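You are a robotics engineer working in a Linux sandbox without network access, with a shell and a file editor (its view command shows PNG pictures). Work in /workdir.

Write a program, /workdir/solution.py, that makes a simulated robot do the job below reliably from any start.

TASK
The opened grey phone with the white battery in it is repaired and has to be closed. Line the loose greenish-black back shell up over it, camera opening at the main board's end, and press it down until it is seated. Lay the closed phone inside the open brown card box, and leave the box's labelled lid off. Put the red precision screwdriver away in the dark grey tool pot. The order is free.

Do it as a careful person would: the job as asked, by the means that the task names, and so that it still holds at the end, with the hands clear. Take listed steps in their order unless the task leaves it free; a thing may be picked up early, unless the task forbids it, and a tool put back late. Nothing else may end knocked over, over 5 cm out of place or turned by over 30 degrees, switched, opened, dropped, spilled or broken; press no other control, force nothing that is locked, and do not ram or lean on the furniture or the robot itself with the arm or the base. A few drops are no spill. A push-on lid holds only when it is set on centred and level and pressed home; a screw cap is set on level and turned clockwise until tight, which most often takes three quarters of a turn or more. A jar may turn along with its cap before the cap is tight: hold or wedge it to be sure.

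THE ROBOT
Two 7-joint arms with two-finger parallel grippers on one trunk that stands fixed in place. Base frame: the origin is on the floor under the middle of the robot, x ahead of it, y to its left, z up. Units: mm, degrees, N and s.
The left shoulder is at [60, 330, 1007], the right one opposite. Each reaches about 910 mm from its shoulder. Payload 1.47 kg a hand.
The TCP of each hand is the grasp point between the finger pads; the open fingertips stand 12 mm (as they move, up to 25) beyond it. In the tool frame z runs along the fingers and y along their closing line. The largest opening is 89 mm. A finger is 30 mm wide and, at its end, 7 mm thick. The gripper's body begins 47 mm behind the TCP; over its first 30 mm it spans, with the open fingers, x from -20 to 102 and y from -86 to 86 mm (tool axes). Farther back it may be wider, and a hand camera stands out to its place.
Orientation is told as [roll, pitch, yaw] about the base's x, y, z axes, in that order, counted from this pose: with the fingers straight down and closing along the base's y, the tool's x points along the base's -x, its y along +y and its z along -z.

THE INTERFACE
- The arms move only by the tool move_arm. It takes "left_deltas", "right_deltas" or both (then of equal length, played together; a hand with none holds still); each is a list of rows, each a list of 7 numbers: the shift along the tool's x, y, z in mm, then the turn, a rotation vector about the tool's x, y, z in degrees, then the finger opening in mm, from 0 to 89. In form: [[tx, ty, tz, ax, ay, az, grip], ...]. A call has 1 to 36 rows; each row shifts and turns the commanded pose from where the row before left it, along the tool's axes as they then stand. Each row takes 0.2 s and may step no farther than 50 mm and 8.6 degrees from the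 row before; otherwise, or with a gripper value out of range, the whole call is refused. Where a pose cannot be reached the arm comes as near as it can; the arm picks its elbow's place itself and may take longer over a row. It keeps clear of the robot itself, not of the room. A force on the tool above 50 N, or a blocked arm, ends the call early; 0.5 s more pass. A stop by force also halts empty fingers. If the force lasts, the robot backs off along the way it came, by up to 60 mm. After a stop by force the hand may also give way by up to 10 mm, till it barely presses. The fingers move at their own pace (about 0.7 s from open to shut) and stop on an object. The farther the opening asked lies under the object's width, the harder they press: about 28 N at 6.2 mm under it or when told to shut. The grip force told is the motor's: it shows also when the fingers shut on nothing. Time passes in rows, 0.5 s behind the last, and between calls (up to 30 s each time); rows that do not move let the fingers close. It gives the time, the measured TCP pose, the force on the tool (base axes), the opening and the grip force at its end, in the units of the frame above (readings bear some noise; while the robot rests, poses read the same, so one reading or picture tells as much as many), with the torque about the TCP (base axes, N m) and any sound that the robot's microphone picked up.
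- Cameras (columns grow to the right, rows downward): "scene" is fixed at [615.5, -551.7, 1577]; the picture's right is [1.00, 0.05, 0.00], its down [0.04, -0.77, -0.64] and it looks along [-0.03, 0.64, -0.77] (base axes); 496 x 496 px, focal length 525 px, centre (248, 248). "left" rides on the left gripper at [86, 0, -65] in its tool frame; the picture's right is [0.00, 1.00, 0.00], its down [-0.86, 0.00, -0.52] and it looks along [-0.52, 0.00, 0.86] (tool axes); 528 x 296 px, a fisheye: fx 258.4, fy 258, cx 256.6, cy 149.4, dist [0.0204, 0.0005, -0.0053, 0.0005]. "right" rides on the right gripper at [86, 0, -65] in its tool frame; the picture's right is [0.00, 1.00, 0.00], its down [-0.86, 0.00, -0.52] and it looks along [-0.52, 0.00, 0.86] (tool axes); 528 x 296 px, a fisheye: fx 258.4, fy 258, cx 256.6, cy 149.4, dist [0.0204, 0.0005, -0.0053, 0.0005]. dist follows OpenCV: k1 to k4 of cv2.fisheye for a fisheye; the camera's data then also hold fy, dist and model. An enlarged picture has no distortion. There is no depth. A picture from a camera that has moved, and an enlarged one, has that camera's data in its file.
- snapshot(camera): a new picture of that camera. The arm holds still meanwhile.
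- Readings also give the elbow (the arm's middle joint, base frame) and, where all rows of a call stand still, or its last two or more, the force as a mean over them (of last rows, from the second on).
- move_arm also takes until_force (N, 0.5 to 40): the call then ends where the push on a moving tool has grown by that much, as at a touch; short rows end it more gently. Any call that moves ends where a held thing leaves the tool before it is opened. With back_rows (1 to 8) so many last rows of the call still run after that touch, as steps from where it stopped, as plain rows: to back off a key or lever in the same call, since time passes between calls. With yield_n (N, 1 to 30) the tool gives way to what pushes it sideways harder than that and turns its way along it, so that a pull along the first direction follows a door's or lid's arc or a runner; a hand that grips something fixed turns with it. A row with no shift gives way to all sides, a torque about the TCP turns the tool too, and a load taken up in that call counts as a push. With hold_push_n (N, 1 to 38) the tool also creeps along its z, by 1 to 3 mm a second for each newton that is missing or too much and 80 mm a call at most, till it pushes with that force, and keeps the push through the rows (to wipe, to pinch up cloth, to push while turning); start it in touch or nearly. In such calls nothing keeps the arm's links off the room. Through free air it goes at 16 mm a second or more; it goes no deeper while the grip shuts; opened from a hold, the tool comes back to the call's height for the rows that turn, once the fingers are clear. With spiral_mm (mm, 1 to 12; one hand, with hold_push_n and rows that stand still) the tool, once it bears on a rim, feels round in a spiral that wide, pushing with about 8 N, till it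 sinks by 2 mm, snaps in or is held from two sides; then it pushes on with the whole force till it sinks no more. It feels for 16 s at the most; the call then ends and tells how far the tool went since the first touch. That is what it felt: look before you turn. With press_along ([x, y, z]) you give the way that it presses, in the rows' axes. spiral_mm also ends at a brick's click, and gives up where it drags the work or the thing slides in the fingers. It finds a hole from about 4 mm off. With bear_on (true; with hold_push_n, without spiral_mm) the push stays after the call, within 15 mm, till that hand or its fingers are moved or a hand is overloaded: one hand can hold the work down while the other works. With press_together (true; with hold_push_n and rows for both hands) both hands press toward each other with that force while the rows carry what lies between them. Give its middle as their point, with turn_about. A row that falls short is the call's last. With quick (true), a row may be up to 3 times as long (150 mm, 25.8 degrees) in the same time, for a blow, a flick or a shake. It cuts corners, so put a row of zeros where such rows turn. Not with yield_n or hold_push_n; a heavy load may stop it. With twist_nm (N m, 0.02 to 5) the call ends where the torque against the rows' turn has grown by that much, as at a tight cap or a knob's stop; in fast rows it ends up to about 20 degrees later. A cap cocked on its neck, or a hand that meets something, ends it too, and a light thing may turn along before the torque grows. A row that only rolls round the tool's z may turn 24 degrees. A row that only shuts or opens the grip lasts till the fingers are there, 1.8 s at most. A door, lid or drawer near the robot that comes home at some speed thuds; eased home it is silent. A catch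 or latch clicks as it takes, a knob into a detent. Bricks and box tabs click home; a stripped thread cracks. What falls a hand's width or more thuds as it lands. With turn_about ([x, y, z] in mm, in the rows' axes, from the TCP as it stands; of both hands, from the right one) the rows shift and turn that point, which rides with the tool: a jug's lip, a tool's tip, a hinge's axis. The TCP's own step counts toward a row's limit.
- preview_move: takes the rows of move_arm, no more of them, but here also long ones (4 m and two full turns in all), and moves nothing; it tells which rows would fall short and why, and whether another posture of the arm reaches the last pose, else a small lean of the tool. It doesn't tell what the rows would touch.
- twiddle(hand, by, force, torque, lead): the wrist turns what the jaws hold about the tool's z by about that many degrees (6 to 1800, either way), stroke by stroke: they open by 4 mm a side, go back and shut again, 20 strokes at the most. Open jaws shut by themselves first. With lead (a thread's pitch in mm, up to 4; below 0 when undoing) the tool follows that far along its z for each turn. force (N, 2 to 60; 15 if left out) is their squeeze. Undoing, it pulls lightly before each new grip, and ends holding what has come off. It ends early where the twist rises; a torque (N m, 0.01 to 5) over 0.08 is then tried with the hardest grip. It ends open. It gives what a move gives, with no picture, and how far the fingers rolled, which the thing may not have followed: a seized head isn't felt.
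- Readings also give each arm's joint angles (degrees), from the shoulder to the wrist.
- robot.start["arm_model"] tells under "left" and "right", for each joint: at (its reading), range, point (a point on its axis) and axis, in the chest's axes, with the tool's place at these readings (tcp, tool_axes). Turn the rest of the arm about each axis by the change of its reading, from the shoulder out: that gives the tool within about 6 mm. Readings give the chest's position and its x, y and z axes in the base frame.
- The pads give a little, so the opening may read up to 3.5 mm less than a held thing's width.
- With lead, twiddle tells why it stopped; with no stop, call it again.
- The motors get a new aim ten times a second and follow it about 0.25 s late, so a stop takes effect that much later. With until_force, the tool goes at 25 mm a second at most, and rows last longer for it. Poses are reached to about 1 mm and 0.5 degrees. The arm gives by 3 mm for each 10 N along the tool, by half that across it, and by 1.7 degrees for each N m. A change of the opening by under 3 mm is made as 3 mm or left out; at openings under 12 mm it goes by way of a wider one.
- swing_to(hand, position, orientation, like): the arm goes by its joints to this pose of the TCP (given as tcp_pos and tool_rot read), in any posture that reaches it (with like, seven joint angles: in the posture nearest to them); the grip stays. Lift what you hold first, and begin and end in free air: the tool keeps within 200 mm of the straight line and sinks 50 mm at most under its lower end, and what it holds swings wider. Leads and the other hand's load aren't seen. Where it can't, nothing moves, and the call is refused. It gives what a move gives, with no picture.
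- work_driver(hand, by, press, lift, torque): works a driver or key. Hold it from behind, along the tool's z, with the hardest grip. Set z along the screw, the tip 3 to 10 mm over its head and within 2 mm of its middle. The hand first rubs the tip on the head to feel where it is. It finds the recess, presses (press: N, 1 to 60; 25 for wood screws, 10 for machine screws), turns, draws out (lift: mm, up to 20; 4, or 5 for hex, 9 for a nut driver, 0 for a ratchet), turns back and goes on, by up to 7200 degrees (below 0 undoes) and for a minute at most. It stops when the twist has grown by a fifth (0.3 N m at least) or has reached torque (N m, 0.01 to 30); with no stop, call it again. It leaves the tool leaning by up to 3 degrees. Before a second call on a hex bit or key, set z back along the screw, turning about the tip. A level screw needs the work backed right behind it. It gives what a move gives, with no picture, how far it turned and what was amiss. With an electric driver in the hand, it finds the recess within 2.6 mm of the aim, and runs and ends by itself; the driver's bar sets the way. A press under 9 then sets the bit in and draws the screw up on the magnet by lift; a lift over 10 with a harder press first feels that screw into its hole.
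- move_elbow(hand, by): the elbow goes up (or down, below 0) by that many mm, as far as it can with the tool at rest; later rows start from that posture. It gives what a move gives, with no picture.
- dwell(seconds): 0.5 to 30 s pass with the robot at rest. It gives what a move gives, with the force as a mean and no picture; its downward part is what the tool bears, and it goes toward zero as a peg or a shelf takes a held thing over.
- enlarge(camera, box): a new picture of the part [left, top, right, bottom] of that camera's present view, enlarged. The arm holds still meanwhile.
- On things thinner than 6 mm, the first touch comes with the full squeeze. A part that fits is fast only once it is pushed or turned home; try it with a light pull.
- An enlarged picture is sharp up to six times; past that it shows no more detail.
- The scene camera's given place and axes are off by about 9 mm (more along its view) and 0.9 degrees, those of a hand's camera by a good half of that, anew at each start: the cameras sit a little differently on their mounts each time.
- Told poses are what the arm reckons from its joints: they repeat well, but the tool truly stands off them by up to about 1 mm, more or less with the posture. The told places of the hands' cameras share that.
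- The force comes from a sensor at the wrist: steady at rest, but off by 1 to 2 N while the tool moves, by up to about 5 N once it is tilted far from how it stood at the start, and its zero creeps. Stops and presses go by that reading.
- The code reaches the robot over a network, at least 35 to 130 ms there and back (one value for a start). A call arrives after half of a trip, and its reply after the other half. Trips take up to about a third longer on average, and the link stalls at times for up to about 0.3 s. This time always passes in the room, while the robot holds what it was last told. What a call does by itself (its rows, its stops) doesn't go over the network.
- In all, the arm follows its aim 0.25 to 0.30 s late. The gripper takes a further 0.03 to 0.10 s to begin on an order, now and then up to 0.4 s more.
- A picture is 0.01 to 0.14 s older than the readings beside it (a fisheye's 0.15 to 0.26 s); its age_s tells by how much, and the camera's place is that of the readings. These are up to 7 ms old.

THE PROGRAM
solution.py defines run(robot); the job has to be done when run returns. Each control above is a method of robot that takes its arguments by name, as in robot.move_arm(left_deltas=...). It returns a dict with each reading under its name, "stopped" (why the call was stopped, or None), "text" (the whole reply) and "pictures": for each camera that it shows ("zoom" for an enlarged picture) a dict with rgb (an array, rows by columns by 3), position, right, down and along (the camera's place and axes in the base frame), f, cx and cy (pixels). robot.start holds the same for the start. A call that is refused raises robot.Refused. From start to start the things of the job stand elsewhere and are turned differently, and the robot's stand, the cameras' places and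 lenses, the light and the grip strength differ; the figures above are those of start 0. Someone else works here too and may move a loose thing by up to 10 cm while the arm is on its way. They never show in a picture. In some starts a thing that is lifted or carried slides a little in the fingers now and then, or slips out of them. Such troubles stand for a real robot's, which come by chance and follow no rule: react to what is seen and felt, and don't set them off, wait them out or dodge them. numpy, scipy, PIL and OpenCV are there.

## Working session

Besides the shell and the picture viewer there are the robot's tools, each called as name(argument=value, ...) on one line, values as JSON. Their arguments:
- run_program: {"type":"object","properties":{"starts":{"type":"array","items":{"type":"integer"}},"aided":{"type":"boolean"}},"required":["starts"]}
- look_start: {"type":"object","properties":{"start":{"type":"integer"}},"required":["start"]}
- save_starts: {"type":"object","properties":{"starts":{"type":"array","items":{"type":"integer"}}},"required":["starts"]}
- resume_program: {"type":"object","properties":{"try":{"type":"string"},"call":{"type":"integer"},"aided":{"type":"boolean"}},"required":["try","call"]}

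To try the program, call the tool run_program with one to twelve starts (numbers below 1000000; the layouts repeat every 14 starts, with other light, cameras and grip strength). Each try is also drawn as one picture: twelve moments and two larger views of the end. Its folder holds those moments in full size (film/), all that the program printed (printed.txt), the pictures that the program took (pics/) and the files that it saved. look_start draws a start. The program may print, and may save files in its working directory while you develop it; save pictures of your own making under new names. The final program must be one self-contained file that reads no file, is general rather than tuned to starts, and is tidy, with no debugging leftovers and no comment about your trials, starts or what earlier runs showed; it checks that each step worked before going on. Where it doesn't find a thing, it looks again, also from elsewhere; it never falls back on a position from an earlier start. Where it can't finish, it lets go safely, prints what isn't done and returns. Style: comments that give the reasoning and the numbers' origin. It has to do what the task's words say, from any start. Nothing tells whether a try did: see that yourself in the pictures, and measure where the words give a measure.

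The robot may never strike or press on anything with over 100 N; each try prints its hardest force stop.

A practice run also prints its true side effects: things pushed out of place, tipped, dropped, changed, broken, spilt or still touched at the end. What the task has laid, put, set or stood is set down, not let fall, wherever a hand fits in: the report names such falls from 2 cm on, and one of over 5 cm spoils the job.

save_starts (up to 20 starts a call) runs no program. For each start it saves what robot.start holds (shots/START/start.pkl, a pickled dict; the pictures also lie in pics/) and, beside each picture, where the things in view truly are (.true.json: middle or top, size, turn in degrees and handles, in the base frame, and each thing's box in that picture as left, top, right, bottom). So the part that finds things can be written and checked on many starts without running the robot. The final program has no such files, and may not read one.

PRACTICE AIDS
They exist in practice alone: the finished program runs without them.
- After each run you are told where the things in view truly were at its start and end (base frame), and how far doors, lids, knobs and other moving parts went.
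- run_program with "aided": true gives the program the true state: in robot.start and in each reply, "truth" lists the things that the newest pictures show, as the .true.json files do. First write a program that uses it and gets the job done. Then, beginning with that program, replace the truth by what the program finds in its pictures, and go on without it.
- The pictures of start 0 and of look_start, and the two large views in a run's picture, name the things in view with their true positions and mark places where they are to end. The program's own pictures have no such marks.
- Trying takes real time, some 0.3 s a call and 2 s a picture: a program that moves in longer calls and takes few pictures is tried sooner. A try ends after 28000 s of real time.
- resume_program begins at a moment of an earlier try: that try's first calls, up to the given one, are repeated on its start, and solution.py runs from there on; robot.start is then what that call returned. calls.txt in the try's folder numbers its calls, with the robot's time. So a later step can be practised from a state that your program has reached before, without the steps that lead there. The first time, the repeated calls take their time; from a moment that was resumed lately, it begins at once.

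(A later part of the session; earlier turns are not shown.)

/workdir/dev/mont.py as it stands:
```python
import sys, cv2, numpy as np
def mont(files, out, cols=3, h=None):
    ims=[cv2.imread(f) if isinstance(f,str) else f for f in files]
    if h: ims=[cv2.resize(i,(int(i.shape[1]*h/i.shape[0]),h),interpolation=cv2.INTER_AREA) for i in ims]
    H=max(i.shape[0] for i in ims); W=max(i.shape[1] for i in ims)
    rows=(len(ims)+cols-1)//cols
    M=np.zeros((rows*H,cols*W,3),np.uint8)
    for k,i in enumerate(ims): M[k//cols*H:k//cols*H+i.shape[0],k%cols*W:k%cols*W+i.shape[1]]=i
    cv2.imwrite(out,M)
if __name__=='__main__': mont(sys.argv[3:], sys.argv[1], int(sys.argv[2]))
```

```bash
cd /workdir && cat parts/4_job.py; cat dev/devlog.py
```

```text
# ---------------------------------------------------------------- the job

class Grip:
    """How a kind is taken: its width, the openings to come down with and to ask for, and
    grasps (tool poses in its frame) from places (x from middle, tilt, heading), the best first."""

    def __init__(self, width, wide, tight, places, middle=0.0):
        self.width, self.wide, self.tight = width, wide, tight
        self.grasps = [corner_at(middle + x, tilt, heading, width) for x, tilt, heading in places]


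def both_ways(places):
    return [place for x, tilt in places for place in ((x, tilt, 0), (-x, tilt, 180))]


GRIPS = {
    # The thin shell gets 4 mm of squeeze (20 N), near its middle, so that it hangs level.
    SHELL: Grip(76.5, 86, 72.5, both_ways([(-8, NADIR), (-25, NADIR), (-8, 15), (-8, 45)])),
    # The phone is held off its middle, so that its far end can dip to the floor of the box,
    # which the fingers can't reach. Its power key lies 24 to 37 mm towards the head, and the
    # fingers cover 13 mm ahead of their corner: from that end, they hold it farther out.
    CLOSED: Grip(77, 86, 66, [(-26, NADIR, 0), (-26, 42, 0), (53, NADIR, 180), (53, 42, 180)]),
    # The screwdriver, only to be moved on the bench, is held in the middle of its handle.
    DRIVER: Grip(7, 30, 0, both_ways([(-12, 5), (-12, 15), (-5, NADIR)]), HANDLE_MIDDLE)}
# For the pot it is held by its cap, the hand leaning towards the blade with the camera
# behind. Tip down, the hand then points 20 degrees or more below level, camera on top.
CAP_GRASP = corner_at(-50, -20, 180, 8)
SKIM = 0.3          # the things are thin, so the fingertips shut just above the bench
LEAST = 2.0         # the least room with which a grasp is still tried
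# The phone in the box: its far end on the floor (4 mm up) and 10 mm from the wall. At a dip
# of 12 degrees the bars behind the fingers, which don't fit in, stay just above the rim.
IN_BOX = shift(80, 0, 4) @ turn(pitch=12) @ shift(-78)
LOOKOUTS = ((560, 160), (640, 40), (500, 300))      # x and outward y, 350 mm over the bench
OVER_POT = 95.0     # lifted by this, the screwdriver's tip is 18 mm above the pot's rim
TRIES = 8


def lifted(pose, *heights):
    return np.array([shift(z=height) @ pose for height in heights])


def differ(one, other, distance, angle):
    """Whether two sightings of a thing lie farther apart than that."""
    return np.linalg.norm((one - other)[:2, 3]) > distance or abs(wrapped(yaw_of(one) - yaw_of(other))) > angle


class Job:
    def __init__(self, robot):
        self.troubles = (Failed, robot.Refused)
        self.room = Room()
        self.seen = self.room.seen
        self.arms = [Arm(robot, name, self.room) for name in ("right", "left")]
        self.working = list(self.arms)
        self.loose = {PHONE, SHELL, DRIVER, BOX, POT}       # what there is to be seen on the bench

    # ------------------------------------------------ finding things

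    def use(self, arm):
        """Take the other arm out of the way: up, back and to its own side."""
        for other in self.working:
            if other is not arm:
                other.travel(tool_pose(420, 440 * other.side, BENCH + 360, 0, 15, 0))
        self.working = [arm] if arm else []

    def survey(self, *needed):
        """Look from above with each hand, from one place after another, till the needed things
        are known. Things in full view score 0.65 or more, look-alikes 0.55 at most."""
        for x, y in LOOKOUTS:
            if all(kind in self.seen for kind in needed) and all(arm.calibrated for arm in self.arms):
                break
            sightings = {kind: [] for kind in self.loose - set(self.seen)}
            for arm in reversed(self.arms):
                self.use(arm)
                arm.grip = OPEN
                arm.travel(tool_pose(x, y * arm.side, BENCH + 350, 0, NADIR, 0))
                if not arm.calibrated:
                    arm.calibrate()
                middle = arm.pose[:2, 3] + [120, 0]
                view = arm.look(place(standing(*middle), [(0, -380, 0), (0, 380, 0)]))
                bottle = view.bottle()
                if bottle is not None:
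                    self.room.bottle = bottle
                for kind, found in sightings.items():
                    found.append(view.find(kind, middle, 340, 0.9))
            for kind, found in sightings.items():
                score, pose = max(found, key=first)
                if score > 0.58:
                    self.seen[kind] = pose
        missing = [kind.name for kind in needed if kind not in self.seen]
        if missing:
            raise Failed(f"can't find the {' or the '.join(missing)}")

    def look_at(self, arm, kind, border=15):
        """A picture of a thing's last place. What the hand holds is measured in it, then left out."""
        outline = (kind.hull + border * np.sign(kind.hull)) * [1, 1, 0] + [0, 0, kind.level]
        points = place(self.seen[kind], outline)
        if arm.load in (SHELL, CLOSED):
            view = arm.look(np.vstack([points, arm.load_corners()]))
            self.measure_hold(arm, view)
        else:
            view = arm.look(points)
        if arm.load:
            view.hide(arm.load_corners())
        return view

    def measure_hold(self, arm, view):
        """A flat thing may slide along the fingers, and tips easily about their closing line."""
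        fits, pinch = [], shift(-15, 0, fingertip(arm.opening))
        for slide, tip in itertools.product((0, -12, 12), (0, -8, 8, -16, 16, -25, 25)):
            guess = arm.pose @ pinch @ turn(pitch=tip) @ inverse(pinch) @ arm.hold @ shift(slide)
            fits.append(view.fit(arm.load.edges, guess, (6, 2, 4, 2, 8, 2), 4))
            if fits[-1][0] > 0.75:
                break
        support, pose = max(fits, key=first)
        if support < 0.45:
            raise Failed(f"can't make out the {arm.load.name} in the fingers")
        arm.hold = inverse(arm.pose) @ pose

    def measure_swing(self, arm):
        """The screwdriver may swing about its cap; where its red ends tells by how much."""
        view = arm.look(arm.load_corners())
        holds = np.array([arm.hold @ shift(-47, 0, 5) @ turn(pitch=angle) @ shift(47, 0, -5)
                          for angle in range(-14, 21, 2)])
        handle, blade = (view.colour_at("red", place(arm.pose @ holds, corners(np.linspace(*xs, 9), [-1, 0, 1], [4])))
                         for xs in ((-12, 12), (22, 46)))
        scores = handle.mean(1) - blade.mean(1)
        if scores.max() < 0.45:
            raise Failed("the screwdriver isn't straight in the fingers")
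        arm.hold = holds[scores.argmax()]

    def relocate(self, arm, kind):
        """See a thing again where it was, else within the 10 cm that someone may have moved
        it. Tells whether it is still about where it was."""
        before = self.seen[kind]
        score, pose = self.look_at(arm, kind).judge(kind, before)
        if score < 0.75:
            wider = self.look_at(arm, kind, 110).find(kind, before[:2, 3], 130)
            score, pose = max((score + 0.03, pose), wider, key=first)
        if score < 0.58:
            del self.seen[kind]
            raise Failed(f"the {kind.name} is no longer where it was seen")
        self.seen[kind] = pose
        return not differ(pose, before, 10, 5)

    def confirm(self, arm, kind):
        """Measure a thing once more from close by, where the hand hides much of it. Tells
        whether it has stayed in its place."""
        before = self.seen[kind]
        support, pose = self.look_at(arm, kind, 8).fit(kind.edges, before, (3, 2, 2, 0, 0, 1), 3, 0.15)
        if support < 0.55 or differ(pose, before, 6, 3):
            return False
        self.seen[kind] = pose
        return True

    # ------------------------------------------------ taking things up and setting them down

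    def margin_at(self, arm, kind, poses, grasp):
        """The room for a grasp, and for hovering over it, at each of the thing's poses."""
        tools = np.reshape(poses, (-1, 4, 4)) @ grasp
        return np.minimum(arm.margins(tools, GRIPS[kind].wide, [kind]),
                          arm.margins(shift(z=HOVER) @ tools, OPEN, [kind]))

    def take(self, kind, grasps, ease):
        """Pick a thing up with an arm and a grasp that also suit its goal; ease(arm, grasp)
        tells the room there. If none suits both, it is first moved to where one does."""
        options = [(ease(arm, grasp), arm, grasp) for arm in self.arms for grasp in grasps]
        most = max(options, key=first)[0]
        # The blocks that stand for the hand are some 6 mm too large at their corners.
        if most < -6:
            raise Failed(f"no hand can bring the {kind.name} to its place")
        options = [(arm, grasp) for room, arm, grasp in options if room >= min(most - 1, 5)]
        for _ in range(TRIES):
            # Of grasps with 8 mm of room or more, the one listed first is taken.
            margin, arm, grasp = max(((min(8, *self.margin_at(arm, kind, self.seen[kind], grasp)), arm, grasp)
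                                      for arm, grasp in options), key=first)
            if margin < LEAST:
                self.relay(kind, options)
            elif self.pick(arm, kind, grasp):
                return arm
        raise Failed(f"the {kind.name} doesn't lie still within reach")

    def relay(self, kind, takers):
        """Move a thing to the nearest free spot at which one of the takers can grasp it."""
        here = self.seen[kind]
        steps = np.arange(-150, 151, 30)
        spots = np.array([standing(*here[:2, 3] + (dx, dy), yaw)
                          for dx, dy, yaw in corners(steps, steps, np.arange(0, 360, 20))])
        # Only what lies behind the middle of some thing is known to be bench.
        front = min(pose[0, 3] for pose in self.seen.values())
        outlines = place(spots, wire_frame(kind.hull * [1, 1, 0], 15))
        spots = spots[(self.room.clearance(outlines, [kind]) > 20) & (outlines[..., 0].min(1) >= front)]
        taking = np.max([self.margin_at(arm, kind, spots, grasp) for arm, grasp in takers], axis=0)
        spots, taking = spots[taking > LEAST], taking[taking > LEAST]
        # 1 mm of room is worth as much as a way that is 50 mm shorter.
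        cost = abs(place(spots, kind.hull) - place(here, kind.hull)).sum(2).mean(1) / 50
        plans = []
        for arm, grasp in itertools.product(self.arms, GRIPS[kind].grasps):
            room = self.margin_at(arm, kind, here, grasp)[0]
            if room > LEAST and len(spots):
                rooms = np.minimum(np.minimum(taking, room + 5), self.margin_at(arm, kind, spots, grasp))
                best = np.argmax(np.where(rooms > LEAST, rooms - cost, -np.inf))
                if rooms[best] > LEAST:
                    plans.append((rooms[best] - cost[best], arm, grasp, spots[best]))
        if not plans:
            raise Failed(f"no hand can move the {kind.name} to where it can be taken")
        _, arm, grasp, spot = max(plans, key=first)
        if self.pick(arm, kind, grasp):
            self.set_down(arm, spot)

    def pick(self, arm, kind, grasp):
        """Grasp and lift a thing. False if it has been moved, so that the plan is stale."""
        grip = GRIPS[kind]
        self.use(arm)
        arm.grip = OPEN
        arm.travel(shift(z=HOVER) @ self.seen[kind] @ grasp)
        if not self.relocate(arm, kind):
            return False
        arm.set_grip(grip.wide)
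        pose, empty = self.seen[kind], arm.force
        arm.touch_down(shift(z=max(BENCH - pose[2, 3], -8)) @ pose @ grasp, 10)
        level = place(arm.pose, np.vstack(finger_blocks(arm.opening)))[:, 2].min()
        # A finger that stops 4 mm above the thing's foot has landed on something.
        if level > max(BENCH, pose[2, 3]) + 4:
            arm.withdraw()
            return False
        # The fingers grow longer as they shut. A thing that lies on another is gripped at its own height.
        arm.go(shift(z=max(level + SKIM - pose[2, 3], -2.5)) @ pose @ grasp)
        if not self.confirm(arm, kind):
            arm.withdraw()
            return False
        arm.set_grip(grip.tight)
        if abs(arm.opening - grip.width) > 4 or arm.opening < grip.tight + 2:
            shut = arm.opening
            arm.set_grip(grip.wide)
            raise Failed(f"the fingers shut to {shut} mm, not on the {kind.name}")
        # The fingers have centred and squared it; along them it lies as seen.
        along = (grasp @ inverse(arm.pose) @ self.seen[kind])[0, 3]
        arm.load, arm.hold = kind, inverse(grasp) @ shift(along, 0, -SKIM)
        arm.go(shift(z=25) @ arm.pose, 8)
        if kind is not DRIVER:
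            self.measure_hold(arm, arm.look(arm.load_corners()))
            if slope_of(arm.pose @ arm.hold) > 6:
                raise Failed(f"the {kind.name} sags in the fingers")
            self.weigh(arm, empty)
        return True

    def weigh(self, arm, empty):
        """Only a seated shell brings the phone along: together they weigh 1.8 N, the shell 0.3 N."""
        arm.set_grip(arm.grip)
        kind = arm.load
        closed = empty[2] - arm.force[2] > 1.0
        if closed != (kind is CLOSED):
            self.set_down(arm, self.seen[kind])
            self.note_closed(closed)
            raise Failed(f"the shell {'is seated already' if closed else 'came off the phone'}")

    def note_closed(self, closed):
        before, after = ((SHELL, PHONE), (CLOSED,)) if closed else ((CLOSED,), (SHELL, PHONE))
        pose = self.seen[before[0]]
        for kind in before:
            self.seen.pop(kind, None)
        self.seen.update(dict.fromkeys(after, standing(*pose[:2, 3], yaw_of(pose))))
        self.loose = self.loose.difference(before).union(after)

    def set_down(self, arm, pose):
        arm.travel(shift(z=25) @ pose @ inverse(arm.hold))
        arm.touch_down(pose @ inverse(arm.hold))
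        self.let_go(arm, pose)

    def let_go(self, arm, pose):
        """Open the fingers on a thing that stands at this pose, and lift them clear of it."""
        self.seen[arm.load] = pose
        arm.release(GRIPS[arm.load].wide)
        arm.go(shift(z=HOVER) @ arm.pose, 15)

    def line_up(self, arm, kind, goal, far, near):
        """Bring the held thing over another and measure both in the same pictures, so that
        the camera's errors cancel: from afar, where more of the other shows, and then from
        near. far and near are (mm back, mm up); goal() gives the held thing's aim."""
        def station(back, up):
            tool = goal() @ inverse(arm.hold)
            return shift(*-back * unit(tool[:2, 0]), up) @ tool

        for _ in range(TRIES):
            arm.travel(station(*far))
            if self.relocate(arm, kind):
                arm.go(station(*near), 10)
                if self.confirm(arm, kind):
                    return
                arm.withdraw()
        raise Failed(f"can't line the {arm.load.name} up with the {kind.name}")
< truncated lines 294-296 >
...""
        def put_back(arm):
            if arm.load:
                self.set_down(arm, self.seen[arm.load])

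        def put_below(arm):
            if arm.load:
                arm.touch_down(shift(z=BENCH - arm.load_corners()[:, 2].min()) @ arm.pose)
                self.let_go(arm, arm.pose @ arm.hold)

        for arm in self.working:
            for move in (Arm.withdraw, put_back, put_below):
                with contextlib.suppress(*self.troubles):
                    move(arm)
        with contextlib.suppress(*self.troubles):
            self.use(None)

    # ------------------------------------------------ the shell

    def close_phone(self):
        self.survey(PHONE, SHELL)
        arm = self.take(SHELL, GRIPS[SHELL].grasps,
                        lambda arm, grasp: arm.margins(lifted(self.seen[PHONE] @ grasp, 4, HOVER), OPEN, [PHONE]).min())
        self.line_up(arm, PHONE, lambda: self.seen[PHONE], (100, 26), (35, 16))
        # The shell's rim guides it home from 1.5 mm off; it then lies 3.5 mm up.
        arm.touch_down(self.seen[PHONE] @ inverse(arm.hold), 3)
        self.let_go(arm, shift(z=3.5) @ self.seen[PHONE])
        if not self.relocate(arm, SHELL):
            raise Failed("the shell didn't stay on the phone")
        self.press()
        self.note_closed(True)

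    def press(self):
        """Press the middle of the shell with shut fingers till its clips snap."""
        top = shift(*self.seen[SHELL][:2, 3], BENCH + 10.5)
        # The more upright the hand, the less the wrist gives way.
        options = [(arm, top @ corner_at(0, tilt, arm.radial(top), 0)) for tilt in range(8, 57, 4) for arm in self.arms]
        _, arm, goal = max(((min(8, *arm.margins(lifted(goal, 0, 25), 0, [SHELL, PHONE])), arm, goal)
                            for arm, goal in options), key=first)
        self.use(arm)
        arm.set_grip(0)
        arm.travel(shift(z=25) @ goal)
        empty, pushed, snapped = arm.force, np.zeros(3), False
        if abs(arm.touch_down(goal)) > 5:
            raise Failed("the shell isn't felt at its height")
        # A stretched arm also gives sideways, which would drag the phone; so the aim goes down
        # by 2 mm at a time, and aside by 0.5 mm for each N that is felt that way.
        try:
            while not snapped:
                force = arm.force - empty
                if force[2] > 44 or pushed[2] < -60:
                    raise Failed("the shell doesn't snap")
                step = np.clip(0.5 * force * [1, 1, 0], -2, 2) - [0, 0, 2]
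                pushed += step
                snapped = "snap" in str(arm.play([shift(*step) @ arm.pose]).get("heard"))
        finally:
            arm.play([shift(*-pushed * share) @ arm.pose for share in (0.25, 0.5, 0.75, 1)])
        arm.go(shift(z=HOVER) @ goal, 15)

    # ------------------------------------------------ the box

    def box_phone(self):
        def ways(arm, grasp):
            """The room at the box, and the phone's pose in it, for both ways round."""
            forward = turn(yaw=0 if grasp[0, 0] > 0 else 180)
            goals = [self.seen[BOX] @ turn(yaw=yaw) @ IN_BOX @ forward for yaw in (0, 180)]
            return [(arm.margins(lifted(goal @ grasp, 0, 42), 79, [BOX, CLOSED]).min(), goal) for goal in goals]

        def goal():
            return max(ways(arm, inverse(arm.hold)), key=first)[1]

        self.survey(CLOSED, BOX)
        if not self.lies_in_box():
            arm = self.take(CLOSED, GRIPS[CLOSED].grasps, lambda arm, grasp: max(ways(arm, grasp), key=first)[0])
            # Straight above the box, three sides of its rim show round the phone.
            self.line_up(arm, BOX, goal, (0, 42), (0, 16))
            aim = goal()
            if arm.touch_down(aim @ inverse(arm.hold)) > 7 or not self.confirm(arm, BOX):
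                raise Failed("the phone doesn't go down into the box")
            # The box is 95 mm wide inside and each finger 7 mm thick: they may open to 79 mm.
            arm.release(78.5)
            self.seen[CLOSED] = standing(*aim[:2, 3], yaw_of(aim), BENCH + 4)
            arm.go(shift(z=60) @ arm.pose, 10)
            self.relocate(arm, CLOSED)
            if not self.lies_in_box():
                raise Failed("the phone doesn't lie in the box")
        del self.seen[CLOSED]
        self.loose -= {CLOSED, BOX}

    def lies_in_box(self):
        """The phone's outline is within the box's, and it isn't up on the rim."""
        hull = place(inverse(self.seen[BOX]) @ self.seen[CLOSED], CLOSED.hull)
        return (abs(hull).max(0) < BOX.size * [0.5, 0.5, 0.75] + 3).all()

    # ------------------------------------------------ the pot

    def insertion(self, arm, grasp):
        """The room and the tool's pose for the best way to stand the screwdriver in the pot, tip
        on the floor (3 mm up). Leaning it moves the hand off the bottle or brings it in reach."""
        pot = self.seen[POT]
        # Headings of the hand, leans, ways of leaning, and whether the shaft passes the rim
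        # (34 mm above its middle) as far out as it may: 22 mm, 6 mm clear of the wall.
        ways = corners(np.arange(-64, 65, 4), (4, 11, 18, 26), np.arange(-120, 121, 20), (0, 1))
        tools = np.array([standing(*pot[:2, 3], heading + way)
                          @ shift(out * (22 - 34 * np.tan(np.radians(lean))), 0, 3 + 43 * np.cos(np.radians(lean)))
                          @ turn(pitch=lean) @ turn(0, 90, 180 - way) @ shift(-8, 0, -4) @ grasp
                          for heading, lean, way, out in ways])
        # The fingers may meet the rim when the tip still has 12 mm to go.
        rooms = np.min([arm.margins(shift(z=height) @ tools, 16, [DRIVER]) for height in (12, OVER_POT)], axis=0)
        # With room enough, the hand points along the arm and the cap leans away from it.
        best = np.argmax(rooms - abs(ways - [arm.radial(pot), 18, 0, 0]) @ [0.02, 0.05, 0.01, 2])
        return rooms[best], tools[best]

    def stow_driver(self):
        def before(tool):
            """From right above the pot the fingers hide it; from 90 mm farther back they don't."""
            return shift(*-90 * unit(tool[:2, 2]), OVER_POT) @ tool

        self.survey(DRIVER, POT)
        arm = self.take(DRIVER, [CAP_GRASP], lambda arm, grasp: self.insertion(arm, grasp)[0])
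        for _ in range(TRIES):
            arm.travel(before(self.insertion(arm, inverse(arm.hold))[1]))
            self.measure_swing(arm)
            if self.relocate(arm, POT):
                break
        else:
            raise Failed("the pot doesn't stand still")
        _, tool = self.insertion(arm, inverse(arm.hold))
        arm.travel(shift(z=OVER_POT) @ tool)
        if arm.touch_down(tool, 10) > 18:
            raise Failed("the screwdriver doesn't go down into the pot")
        arm.release(16)
        del self.seen[DRIVER]
        arm.withdraw()
        # Its cap hides the handle if it points at the camera, but not from two places.
        lookouts = before(tool) @ np.array([shift(y=aside) for aside in (-80, 80)])
        for lookout in (before(tool), lookouts[arm.margins(lookouts, arm.grip).argmax()]):
            arm.travel(lookout)
            if self.red_in_pot(arm):
                self.loose.remove(DRIVER)
                return
        raise Failed("the screwdriver doesn't show in the pot")

    def red_in_pot(self, arm):
        """Whether 30 square mm of red, a tenth of the handle, show in the pot's mouth."""
        view = self.look_at(arm, POT)
        mouth = corners(range(-31, 32), range(-31, 32), [POT.level])
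        mouth = place(self.seen[POT], mouth[np.hypot(*mouth.T[:2]) < 32])
        return (view.colour_at("red", mouth) > 0.5).sum() > 30


def run(robot):
    job = Job(robot)
    # Each step is due as long as its thing lies loose.
    steps = {SHELL: ("close the phone", job.close_phone),
             CLOSED: ("lay the closed phone in the box", job.box_phone),
             DRIVER: ("put the screwdriver in the pot", job.stow_driver)}
    failures = dict.fromkeys(steps, 0)
    while due := [kind for kind in steps if kind in job.loose and failures[kind] < TRIES]:
        name, step = steps[due[0]]
        try:
            step()
            print(f"Done: {name}.")
        except job.troubles as trouble:
            print(f"Trouble ({name}): {trouble}.")
            failures[due[0]] += 1
            job.clear_away()
    job.clear_away()
    for kind, (name, _) in steps.items():
        if kind in job.loose or kind is CLOSED and SHELL in job.loose:
            print(f"Not done: {name}.")


# ======================= development logging (not part of the final program)
import pickle as _pk, time as _tm, traceback as _tb
class _D: n=0; view=None; truth={}; t=0; fits=[]; robot=None
def _f(p): return '(%.1f %.1f %.1f y%.1f)'%(*p[:3,3],yaw_of(p))
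_TN={PHONE:'opened grey phone',SHELL:'black back shell',CLOSED:'black back shell',BOX:'brown card job box',DRIVER:'red precision screwdriver',POT:'grey tool pot'}
def _tr(kind):
    t=_D.truth.get(_TN[kind])
    return '' if t is None else ' T%s y%s t%s z%s'%([round(v) for v in t['centre']],t['yaw'],t['tilt'],t['foot_top_z'])
def _log(*a): print('%.0f'%_D.t,*a)
def _flush():
    v=_D.view
    if v is None: return
    im=(255*(v.rgb[...,::-1]/255.)**.7).astype(np.uint8).copy(); im[v.clear<1]=im[v.clear<1]*.75
    for E,p in v.drawn:
        for u in v.project(place(p,E[:,:3])): cv2.circle(im,tuple(np.round(np.clip(u,-1e3,2e3)*8).astype(int)),6,(0,255,255),-1,cv2.LINE_AA,3)
    cv2.putText(im,str(v.n),(5,22),0,.7,(0,0,255),2)
    cv2.imwrite('v%02d.jpg'%v.n,im); _D.view=None
def _wrap(cls,name):
    def deco(fn):
        orig=getattr(cls,name); setattr(cls,name,lambda self,*a,**k: fn(orig,self,*a,**k))
    return deco
@_wrap(Arm,'picture')
def _(orig,self,box):
    _flush(); v=orig(self,box); pic=_D.reply['pictures']['zoom']; v.rgb=pic['rgb']; _D.n+=1; v.n=_D.n; v.drawn=[]; _D.view=v
    _pk.dump(dict(pic=pic,camera=v.camera,tool=self.pose,opening=self.opening,hold=self.hold,load=self.load and self.load.name,truth=_D.truth,seen={k.name:p for k,p in self.room.seen.items()}),open('v%02d.pkl'%v.n,'wb'))
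    return v
_depth=[0]
def _kind(edges): return next((k for k in _TN if k.edges is edges),None)
@_wrap(View,'fit')
def _(orig,self,edges,*a,**k):
    r=orig(self,edges,*a,**k); kind=_kind(edges)
    if not _depth[0] and kind: _log(' v%d fit'%self.n,kind.name,'%.2f'%r[0],_f(r[1]),_tr(kind)); self.drawn.append((edges,r[1]))
    return r
def _quiet(orig,*a,**k):
    _depth[0]+=1
    try: return orig(*a,**k)
    finally: _depth[0]-=1
for _n in ('judge','find'):
    def _mk(nm):
        @_wrap(View,nm)
        def _(orig,self,kind,*a,**k):
            r=_quiet(orig,self,kind,*a,**k)
            if not _depth[0]:
                x=' ring %.2f/%.2f'%(self.ring_contrast(kind,r[1]),self.ring_contrast(kind,r[1]@turn(yaw=180))) if kind in (SHELL,CLOSED) else ''
                _log(' v%d'%self.n,nm,kind.name,'%.2f c%.2f'%(r[0],self.colours_suit(kind,r[1]))+x,_f(r[1]),_tr(kind)); self.drawn.append((kind.edges,r[1]))
            return r
    _mk(_n)
@_wrap(Job,'measure_hold')
def _(orig,self,arm,view):
    h=arm.hold; best=[0]; f=view.fit
    def fit(*a,**k):
        r=f(*a,**k); best[0]=max(best[0],r[0]); return r
    view.fit=fit
    try: _quiet(orig,self,arm,view)
    finally:
        del view.fit; d=inverse(h)@arm.hold
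        _log(' v%d hold'%view.n,'%.2f'%best[0],'d',d[:3,3].round(1),Rotation.from_matrix(d[:3,:3]).as_euler('xyz',degrees=True).round(1),_f(arm.pose@arm.hold),_tr(arm.load)); view.drawn.append((arm.load.edges,arm.pose@arm.hold))
@_wrap(Arm,'calibrate')
def _(orig,self):
    m=self.mount; orig(self); _log('calib',self.name,self.calibrated,(self.mount-m)[:3,3].round(1))
@_wrap(Arm,'play')
def _(orig,self,poses,*a,**k):
    try: return orig(self,poses,*a,**k)
    finally:
        r=_D.reply
        if (r['stopped'] and 'as much as was asked' not in r['stopped']) or r.get('heard') or (abs(self.force).max()>5 and self.grip>0 or self.force[2]>27):
            _log('  #%d'%_D.calls,self.name[0],'at',self.figures(self.pose).round(1),'F',self.force,'w',self.opening,('touch' if 'as much as was asked' in r['stopped'] else 'STOP '+r['stopped'][:130]) if r['stopped'] else '',r.get('heard') or '')
@_wrap(Arm,'route')
def _(orig,self,goal):
    poses=orig(self,goal); m=self.margins(poses,self.grip,[self.load],loaded=bool(self.load))
    _log(' #%d travel'%_D.calls,self.name[0],self.figures(goal).round(),'n',len(poses),'m %.0f'%m.min(),'top %.0f'%max(p[2,3] for p in poses))
    return poses
@_wrap(Job,'pick')
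def _(orig,self,arm,kind,grasp):
    _log('PICK',kind.name,arm.name); r=orig(self,arm,kind,grasp); _log('picked',r); return r
@_wrap(Arm,'touch_down')
def _(orig,self,goal,*a):
    r=orig(self,goal,*a); _log('  #%d touch'%_D.calls,'off',(self.figures(self.pose)-self.figures(goal)).round(1),'z %.1f'%self.pose[2,3],'stopped' if _D.reply['stopped'] else 'NO TOUCH'); return r
@_wrap(Arm,'travel')
def _(orig,self,goal):
    try: return orig(self,goal)
    finally:
        if slope_of(goal@DOWN)>46 or abs(_D.reply.get(self.name+'_joint angles',[0]*7)[4])>70: _log('   joints',np.round(_D.reply.get(self.name+'_joint angles',0)))
@_wrap(Arm,'look')
def _(orig,self,points):
    v=orig(self,points); u=v.project(points); out=max((-u).max(),(u-528).max())
    if 3<out and v.focal>130: _log('   v%d uncovered by %.0f px f %.0f'%(v.n,out,v.focal))
    return v
@_wrap(Job,'weigh')
def _(orig,self,arm,empty):
    try: orig(self,arm,empty)
    finally: _log('  weight %.2f'%(empty[2]-arm.force[2]))
@_wrap(Job,'measure_swing')
def _(orig,self,arm):
    h=arm.hold; orig(self,arm); _log('  swing %.0f'%apart(h,arm.hold)[1])
@_wrap(Job,'red_in_pot')
def _(orig,self,arm):
    r=orig(self,arm); _log('  red',r); return r
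@_wrap(Arm,'set_grip')
def _(orig,self,opening):
    orig(self,opening)
    if opening in (0,66,72.5) and not self.load: _log('  #%d grip'%_D.calls,self.opening,'tips z %.1f'%place(self.pose,np.vstack(finger_blocks(self.opening)))[:,2].min(),'Fz %.1f'%self.force[2])
class _Robot:
    def __init__(s,r): s.r=r; s.start=r.start; s.Refused=r.Refused; _D.calls=0
    def __getattr__(s,n):
        def call(**k):
            r=getattr(s.r,n)(**k); _D.reply=r; _D.calls+=1; _D.t=r.get('time',_D.t)
            if n=='enlarge' and 'truth' in r: _D.truth={t['name']:t for t in r['truth'] if 'centre' in t}
            return r
        return call
_run=run
def run(robot):
    import contextlib, io
    np.set_printoptions(suppress=True,linewidth=200); buf=io.StringIO(); t=_tm.time()
    try:
        with contextlib.redirect_stdout(buf): _run(_Robot(robot))
    except Exception: buf.write(_tb.format_exc()); print('CRASH',_tb.format_exc()[-400:])
    _flush(); open('log.txt','w').write(buf.getvalue())
    print(' '.join(l[:90] for l in buf.getvalue().split('\n') if l.startswith(('Trouble','Not','Done'))),'| %d pics %.0f s real'%(_D.n,_tm.time()-t))
```

```bash
cd /workdir && ls runs | tail -14 && cut -c1-170 runs/017_start14/log.txt | head -75 && python3 dev/mont.py viz/a.jpg 3 runs/017_start14/v0[24].jpg runs/017_start14/v14.jpg runs/017_start14/v15.jpg runs/017_start15/v14.jpg runs/017_start19/v14.jpg
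```

```text
015_start4
016_start4
017_start14
017_start15
017_start16
017_start19
017_start20
017_start21
017_start22
017_start23
017_start24
017_start26
017_start3
017_start4
0  #0 travel r [ 420. -440. 1110.   -0.   15.    0.] n 25 m 4 top 1110
6  #1 travel l [ 560.  160. 1100.   -0.   31.    0.] n 27 m 15 top 1100
12 calib left True [-8.9 -4.1  8.4]
12  v2 find back shell 0.41 c1.00 ring 0.00/0.00 (356.9 97.9 749.7 y10.6) 
12  v2 find screwdriver 0.88 c0.90 (594.4 -168.3 749.8 y94.3)  T[594, -171, 754] y0.0 t88 z[745.0, 762.0]
12  v2 find opened phone 0.93 c0.69 (765.6 -125.3 749.6 y0.5)  T[765, -129, 753] y-90.0 t0 z[750.0, 756.0]
12  v2 find box 0.79 c0.89 (511.1 154.8 749.4 y84.0)  T[511, 153, 767] y84.0 t0 z[750.0, 784.0]
12  v2 find pot 0.86 c1.00 (872.6 153.2 750.0 y0.0)  T[874, 151, 790] y39.0 t0 z[750.0, 830.0]
12  #4 travel l [ 420.  440. 1110.   -0.   15.   -0.] n 8 m 15 top 1110
26  #5 travel r [ 560. -160. 1100.   -0.   31.   -0.] n 8 m 15 top 1109
29 calib right True [-9.  -6.7 11.7]
29  v4 find back shell 0.63 c0.36 ring 0.06/0.00 (637.1 -270.6 751.0 y0.8)  T[640, -270, 754] y-90.0 t0 z[750.0, 757.0]
29  v4 find screwdriver 0.90 c0.87 (590.3 -172.0 750.0 y95.0)  T[594, -171, 754] y0.0 t88 z[745.0, 762.0]
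29  v4 find opened phone 0.90 c0.74 (761.0 -129.4 749.4 y0.5)  T[765, -129, 753] y-90.0 t0 z[750.0, 756.0]
29  v4 find box 0.57 c0.91 (506.3 144.6 751.2 y84.3) 
29  v4 find pot 0.92 c0.99 (864.7 147.3 749.2 y0.0)  T[874, 151, 790] y39.0 t0 z[750.0, 830.0]
29 PICK back shell right
29  #8 travel r [ 633. -271.  818.   -0.   31.    1.] n 8 m 15 top 1064
41  v5 judge back shell 0.82 c0.76 ring 0.65/0.00 (639.5 -269.6 749.7 y0.4)  T[640, -270, 754] y-90.0 t0 z[750.0, 757.0]
48   #13 touch off [-0.2  0.8 -2.5  0.   0.2  0. ] z 769.4 stopped
50  v6 fit back shell 0.80 (639.8 -269.3 749.3 y0.2)  T[640, -270, 754] y-90.0 t0 z[750.0, 757.0]
52   #16 grip 76.4 tips z 750.9 Fz 0.2
54  v7 hold 0.94 d [ 1.2 -0.2 -2. ] [-0.1  1.3  0.3] (640.9 -270.1 773.1 y0.7)  T[640, -271, 778] y-90.0 t0 z[774.0, 781.0]
55   weight 0.29
55 picked True
55  #19 travel r [ 660. -125.  800.    0.   32.    0.] n 6 m 14 top 800
58  v8 hold 0.93 d [ 0.1 -0.  -0.2] [-0.1  0.1  0.1] (665.9 -125.4 775.2 y0.8)  T[665, -126, 780] y-90.0 t2 z[774.0, 786.0]
58  v8 judge opened phone 0.79 c0.84 (763.6 -127.7 749.0 y1.3)  T[765, -129, 753] y-90.0 t0 z[750.0, 756.0]
60  v9 hold 0.92 d [-0.1  0.   0.1] [-0.1 -0.1  0. ] (728.1 -128.5 765.0 y1.4)  T[727, -129, 770] y-89.0 t2 z[763.0, 776.0]
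60  v9 fit opened phone 0.76 (764.9 -128.1 748.6 y1.0)  T[765, -129, 753] y-90.0 t0 z[750.0, 756.0]
65   #25 touch off [-0.4  0.7  4.   0.  -0.3 -0.1] z 776.8 stopped
69  v10 judge back shell 0.79 c0.94 ring 0.67/0.00 (762.9 -127.7 753.0 y0.3)  T[764, -128, 757] y-90.0 t0 z[754.0, 760.0]
71   #29 grip 0.0 tips z 792.6 Fz -0.2
71  #29 travel r [ 772. -125.  812.   -0.   12.   16.] n 5 m 12 top 819
77   #32 touch off [-0.2  0.4  0.3 -0.4  0.   0.1] z 787.6 stopped
88   #41 r at [ 771.9 -124.6  785.9   -0.    12.9   16.1] F [-1.75 -0.53 16.22] w 0.0  snap
Done: close the phone.
91 PICK closed phone right
91  #43 travel r [ 741. -128.  817.   -0.   31.    0.] n 5 m 15 top 829
94  v11 judge closed phone 0.82 c0.95 ring 0.66/0.00 (763.1 -127.7 749.9 y0.2)  T[764, -128, 756] y-90.0 t0 z[752.0, 759.0]
101   #48 touch off [ 0.5  0.6 -1.8  0.1 -0.1  0.1] z 770.0 stopped
102  v12 fit closed phone 0.81 (763.4 -127.5 749.5 y0.4)  T[764, -128, 756] y-90.0 t0 z[752.0, 759.0]
104   #51 grip 76.4 tips z 751.5 Fz 1.9
106  v13 hold 0.86 d [ 1.8 -0.  -2.4] [0.1 2.1 0.5] (765.3 -128.3 772.7 y0.8)  T[764, -129, 779] y-90.0 t0 z[776.0, 783.0]
108   weight 1.80
108 picked True
108  #54 travel r [509. 139. 840.  -0.  21.  84.] n 17 m 12 top 840
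112  v14 hold 0.85 d [-1.2  0.2 -0.4] [ 0.4 -0.8 -0.3] (511.7 157.4 810.6 y83.6)  T[512, 158, 817] y-7.0 t10 z[800.0, 834.0]
112  v14 judge box 0.39 c1.00 (511.4 153.8 749.3 y82.9)  T[511, 153, 767] y84.0 t0 z[750.0, 784.0]
112  v15 hold 0.90 d [ 0.6  0.  -0.3] [ 0.4  0.7 -0.6] (511.7 157.9 810.3 y83.0)  T[512, 158, 817] y-7.0 t10 z[800.0, 835.0]
112  v15 find box 0.18 c0.33 (602.1 283.8 750.0 y160.4)  T[511, 153, 767] y84.0 t0 z[750.0, 784.0]
Trouble (lay the closed phone in the box): the box is no longer where it was seen.
114  #58 travel r [ 739. -128.  799.   -1.   33.    1.] n 15 m 15 top 837
122   #61 touch off [0.7 0.1 0.3 0.1 0.  0.3] z 774.1 stopped
126  #63 travel r [ 420. -440. 1110.   -0.   15.    0.] n 14 m 15 top 1110
130  #64 travel l [ 560.  160. 1100.   -0.   31.    0.] n 8 m 15 top 1110
132  v16 find box 0.88 c0.77 (512.7 165.7 751.7 y84.0)  T[511, 153, 767] y84.0 t0 z[750.0, 784.0]
132  #66 travel l [ 420.  440. 1110.   -0.   15.   -0.] n 8 m 15 top 1110
136  #67 travel r [ 560. -160. 1100.   -0.   31.   -0.] n 8 m 15 top 1108
139  v17 find box 0.62 c0.91 (505.7 144.0 751.5 y84.3) 
139 PICK closed phone right
139  #69 travel r [ 742. -128.  816.   -0.   31.    0.] n 9 m 15 top 1069
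144  v18 judge closed phone 0.82 c0.94 ring 0.65/0.00 (762.6 -127.7 750.4 y1.1)  T[763, -128, 756] y-89.0 t0 z[752.0, 759.0]
151   #74 touch off [ 0.6  0.4 -1.8  0.  -0.2  0. ] z 770.0 stopped
152  v19 fit closed phone 0.81 (762.8 -127.3 749.5 y1.2)  T[763, -128, 756] y-89.0 t0 z[752.0, 759.0]
154   #77 grip 76.4 tips z 750.9 Fz 0.4
156  v20 hold 0.88 d [ 2.3  0.  -1.8] [-0.5  1.8  0.5] (764.5 -128.2 773.5 y1.6)  T[763, -129, 780] y-89.0 t0 z[777.0, 784.0]
158   weight 2.00
158 picked True
158  #80 travel r [511. 150. 842.   0.  21.  83.] n 17 m 12 top 842
162  v21 hold 0.85 d [-0.9  0.2 -0.2] [ 0.1 -0.4 -0.3] (512.6 168.4 812.8 y83.7)  T[513, 169, 819] y-7.0 t10 z[802.0, 837.0]
162  v21 judge box 0.25 c1.00 (513.0 166.6 751.8 y83.9)  T[511, 153, 767] y84.0 t0 z[750.0, 784.0]
162  v22 hold 0.88 d [ 0.1 -0.  -0.5] [ 0.1  0.3 -0.2] (512.6 168.4 812.3 y83.6)  T[513, 169, 819] y-7.0 t10 z[802.0, 837.0]
162  v22 find box 0.22 c0.41 (564.7 293.1 749.9 y85.0)  T[511, 153, 767] y84.0 t0 z[750.0, 784.0]
Trouble (lay the closed phone in the box): the box is no longer where it was seen.
```

View /workdir/viz/a.jpg

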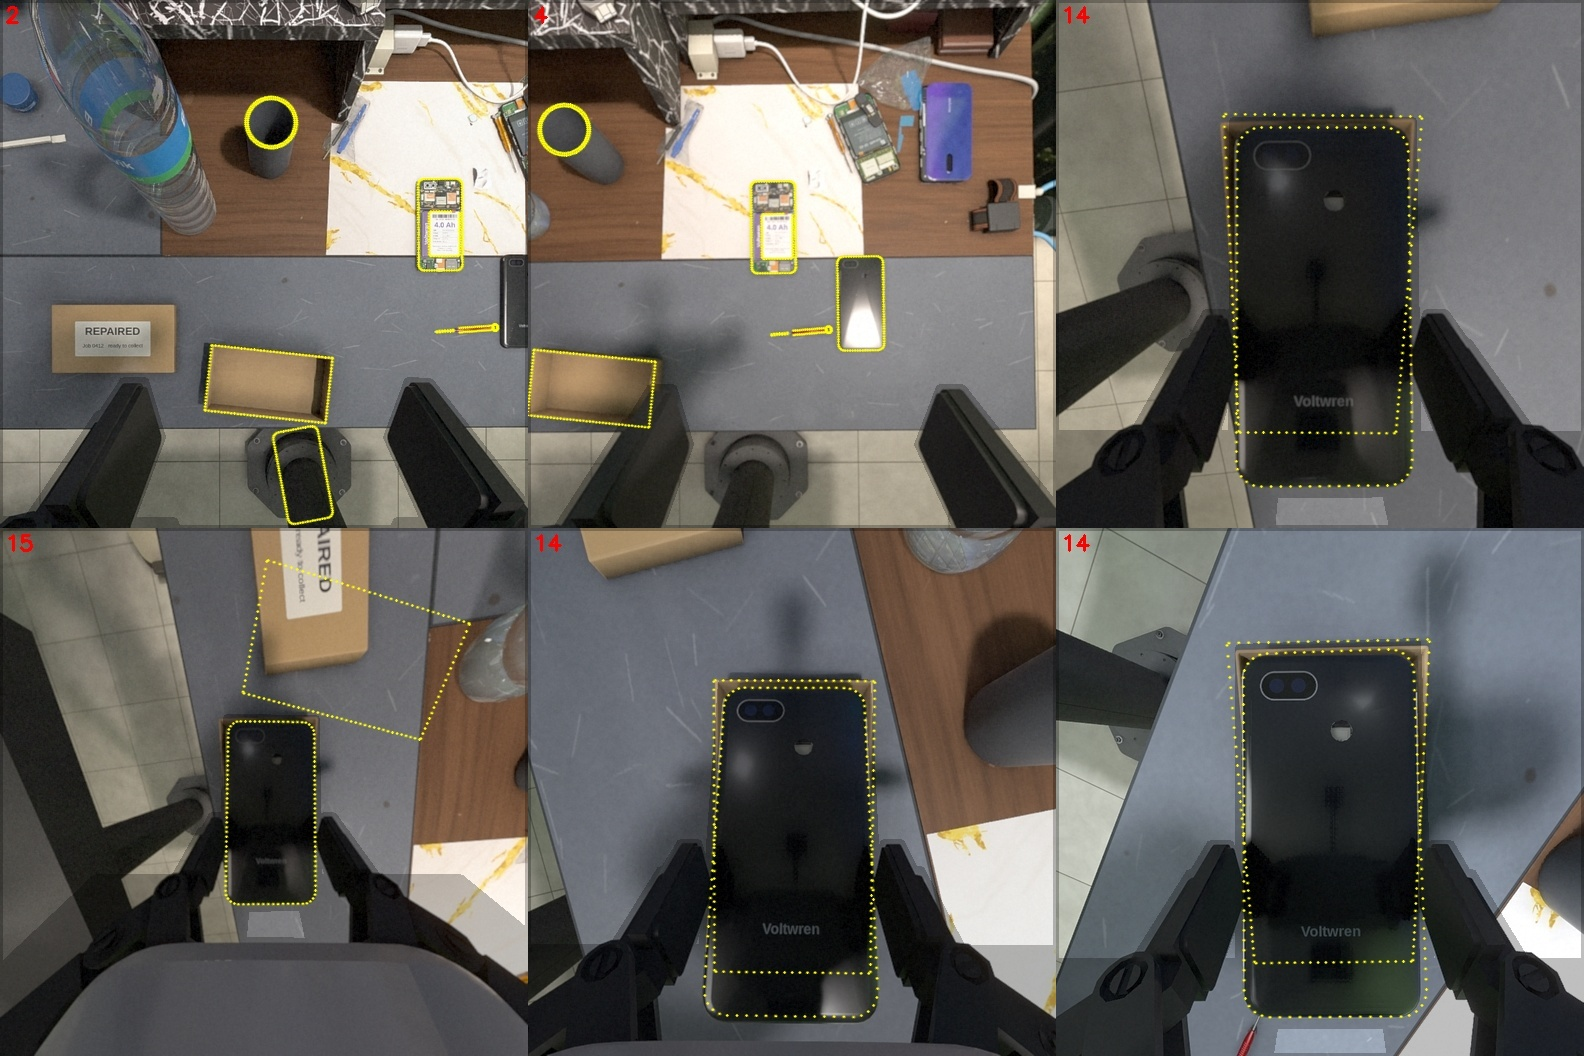

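```bash
cd /workdir && grep -n -E "Trouble|PICK|grip|weight|STOP|swing|Done|joints" runs/017_start20/log.txt | cut -c1-230; echo; ls runs/017_start20 | grep -v '^v[0-9]'; sed -n 50,62p runs/017_start20/calls.txt | cut -c1-260
```

```text
17:29 PICK back shell right
22:53   #16 grip 76.4 tips z 750.3 Fz -0.0
24:57   weight 0.46
33:73   #29 grip 0.0 tips z 792.7 Fz -0.3
37:Done: close the phone.
38:96 PICK closed phone right
43:108   #52 grip 76.4 tips z 750.4 Fz -0.2
44:110   #53 r at [743.1 -80.1 797.8   0.1  31.1   0.8] F [ 0.06  0.19 -0.32] w 65.5 STOP stopped in row 6 (right hand): the held thing left the tool; the commanded pose is now the measured one 
45:Trouble (lay the closed phone in the box): the closed phone has left the fingers.
52:125 PICK closed phone right
57:141   #68 grip 76.4 tips z 750.7 Fz -0.2
59:144   weight 1.53
62:146   #72 r at [672.2   8.4 808.5  -0.3  27.6  -2.1] F [ 0.3 -0.2 -0.9] w 65.5 STOP stopped in row 5 (right hand): the held thing left the tool; the commanded pose is now the measured one 
63:Trouble (lay the closed phone in the box): the closed phone has left the fingers.
70:161 PICK closed phone right
75:176   #87 grip 76.4 tips z 750.3 Fz -0.1
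77:180   weight 1.78
80:182   #91 r at [634.2  52.5 811.1   0.2  27.3  -3.8] F [ 0.6  0.5 -0.8] w 65.5 STOP stopped in row 6 (right hand): the held thing left the tool; the commanded pose is now the measured one 
81:Trouble (lay the closed phone in the box): the closed phone has left the fingers.
88:196 PICK closed phone right
93:212   #106 grip 76.4 tips z 750.3 Fz -0.4
95:216   weight 1.42
106:Done: lay the closed phone in the box.
107:229 PICK screwdriver right
114:247 PICK screwdriver right
121:260 PICK screwdriver right
127:271 PICK screwdriver right
133:283 PICK screwdriver right
139:296   #162 grip 10.1 tips z 750.2 Fz 0.2
142:300   #164 r at [ 608.7 -140.7  819.5    0.   -12.7  -61. ] F [ 0.8 -0.4 -0.5] w 0.0 STOP stopped in row 5 (right hand): the held thing left the tool; the commanded pose is now the measured one 
143:300    joints [-3. 35. 22. 97.  0. 53. 76.]
144:Trouble (put the screwdriver in the pot): the screwdriver has left the fingers.
151:319 PICK screwdriver right
158:343 PICK screwdriver right
164:354 PICK screwdriver right
170:366 PICK screwdriver right
176:377 PICK screwdriver right
182:389 PICK screwdriver right
188:401 PICK screwdriver right
194:414 PICK screwdriver right
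200:Trouble (put the screwdriver in the pot): the screwdriver doesn't lie still within reach.
202:431 PICK screwdriver right
208:447 PICK screwdriver right
213:460   #254 grip 10.1 tips z 750.3 Fz -0.2
216:465   #256 r at [583.  -80.9 845.    0.1   0.4 -24.4] F [ 0.5  0.  -0.1] w 0.0 STOP stopped in row 13 (right hand): the held thing left the tool; the commanded pose is now the measured one thud
217:465    joints [ -1.  32.  32.  99. -21.  54.  63.]
218:Trouble (put the screwdriver in the pot): the screwdriver has left the fingers.
225:484 PICK screwdriver right
232:507 PICK screwdriver right
238:518 PICK screwdriver right
244:530 PICK screwdriver right
251:543 PICK screwdriver right
256:555   #305 grip 10.1 tips z 750.2 Fz 0.4
257:557   #306 r at [ 569.9 -104.4  804.2    0.2  -20.2  -41.7] F [ 0.52  0.19 -0.82] w 0.0 STOP stopped in row 6 (right hand): the held thing left the tool; the commanded pose is now the measured one 
258:Trouble (put the screwdriver in the pot): the screwdriver has left the fingers.
265:575 PICK screwdriver right
271:597 PICK screwdriver right
277:609 PICK screwdriver right
283:621 PICK screwdriver right
289:632 PICK screwdriver right
294:644   #353 grip 10.1 tips z 749.9 Fz -0.5
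297:652   #355 r at [642.4  68.5 901.3   4.4  37.5  24.4] F [ 0.2  0.2 -0.7] w 0.0 STOP stopped in row 20 (right hand): the held thing left the tool; the commanded pose is now the measured one thud, thud
298:652    joints [ -8.  44.  50.  97. -72.  27.  56.]
299:Trouble (put the screwdriver in the pot): the screwdriver has left the fingers.
306:670 PICK screwdriver left
313:696   #372 grip 10.1 tips z 750.0 Fz 0.5
316:704    joints [ -6.  18.  21. 128.  19. -17. -22.]
317:704   swing 0
320:707    joints [  7.  31.   7. 105.  21.  -8. -23.]
323:720    joints [ -6.  18.  20. 127.  18. -17. -21.]
325:Done: put the screwdriver in the pot.

calls.txt
film
film.png
log.txt
pics
printed.txt
solution.py
50 106.5 s move_arm
51 106.6 s enlarge
52 108.5 s move_arm
53 110.2 s move_arm
54 111.6 s move_arm
55 115.7 s move_arm
56 118.4 s move_arm
57 118.5 s enlarge
58 122.4 s move_arm
59 125.0 s move_arm
60 125.2 s enlarge
61 129.5 s move_arm
62 129.6 s enlarge
```

```bash
cd /workdir && for s in 3 4 14 15 16 19 21 22 23 24 26; do echo "== $s"; grep -E "STOP|joints" runs/017_start$s/log.txt | cut -c1-200 | uniq | head -8; done
```

```text
== 3
201    joints [ -4.  32.   8.  99. -62.  -4.  53.]
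204    joints [ -8.  50.  24.  74. -52.   9.  34.]
217    joints [ -0.  32.   4. 100. -57.  -6.  50.]
== 4
211    joints [ 28.  30.  -1. 106. -30.  -9.  26.]
214    joints [ 22.  47.  10.  78. -27.   4.  19.]
228    joints [ 27.  30.  -0. 106. -28.  -9.  24.]
== 14
295    joints [-13.  50.  39.  90. -71.  33.  63.]
320    joints [-10.  49.  33.  92. -75.  27.  68.]
396    joints [-117.  -63.  121.   91.   73.   32.  -24.]
420    joints [-116.  -64.  123.   92.   78.   28.  -28.]
445    joints [-113.  -70.  112.   90.   83.   41.  -26.]
464    joints [-93. -53. 119.  91.  72.  61. -80.]
470    joints [-112.  -72.  114.   92.   88.   37.  -30.]
544    joints [ 11.  31.  -4. 101. -49.  -7.  47.]
== 15
380    joints [  4.  26.   7. 113.  20. -12. -20.]
383    joints [ 15.  40.  -8.  86.  19.   7. -14.]
396    joints [ 11.  25.  -1. 111.  20.  -4. -18.]
== 16
176   #94 l at [650.  -26.6 946.3  -0.2 -20.2  99.3] F [-0.3 -0.2 -0.4] w 0.0 STOP stopped in row 8 (left hand): the held thing left the tool; the commanded pose is now the measured one thud, thud
176    joints [ 26.  36.   0.  74.  19.  59. 118.]
235    joints [ 26.  30. -20. 115. -19. -24.  24.]
238    joints [  5.  44.   8.  80. -24.   6.  19.]
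251    joints [ 10.  28.  -1. 108. -26.  -6.  24.]
== 19
214    joints [ 59.  38. -39. 104. -43. -24.  58.]
217    joints [ 19.  51.  20.  70. -46.  14.  33.]
230    joints [ 23.  32.   8.  98. -52.   0.  47.]
== 21
160   #84 r at [733.8  53.5 945.7  -6.4  67.   46.2] F [ 1.22 -1.42 -0.6 ] w 0.0 STOP stopped in row 31 (right hand): the held thing left the tool; the commanded pose is now the measured one thud
160    joints [ 11.  46.  19.  95. -20. -25.  -2.]
219    joints [ 12.  25.   5. 115.   8. -12.  -9.]
221    joints [15. 40.  1. 90.  8. -2. -8.]
234    joints [ 11.  25.   6. 115.   7. -12.  -8.]
== 22
== 23
308    joints [  1.  40.  20.  94.  38. -16. -46.]
311    joints [ -1.  40.  21.  95.  38. -16. -46.]
314    joints [ 16.  58.  -5.  62.  38.   2. -33.]
327    joints [ -0.  40.  20.  95.  35. -16. -44.]
== 24
203    joints [ 60.  83. -82.  75.  37.  32.  34.]
206    joints [ 38.  85. -80.  49.  34.  37.  37.]
219    joints [ 59.  83. -82.  74.  37.  33.  34.]
== 26
197    joints [ 43.  26. -14. 111. -43. -13.  44.]
200    joints [ 24.  42.  11.  86. -46.   2.  37.]
213    joints [ 39.  26. -11. 110. -48. -11.  47.]
```

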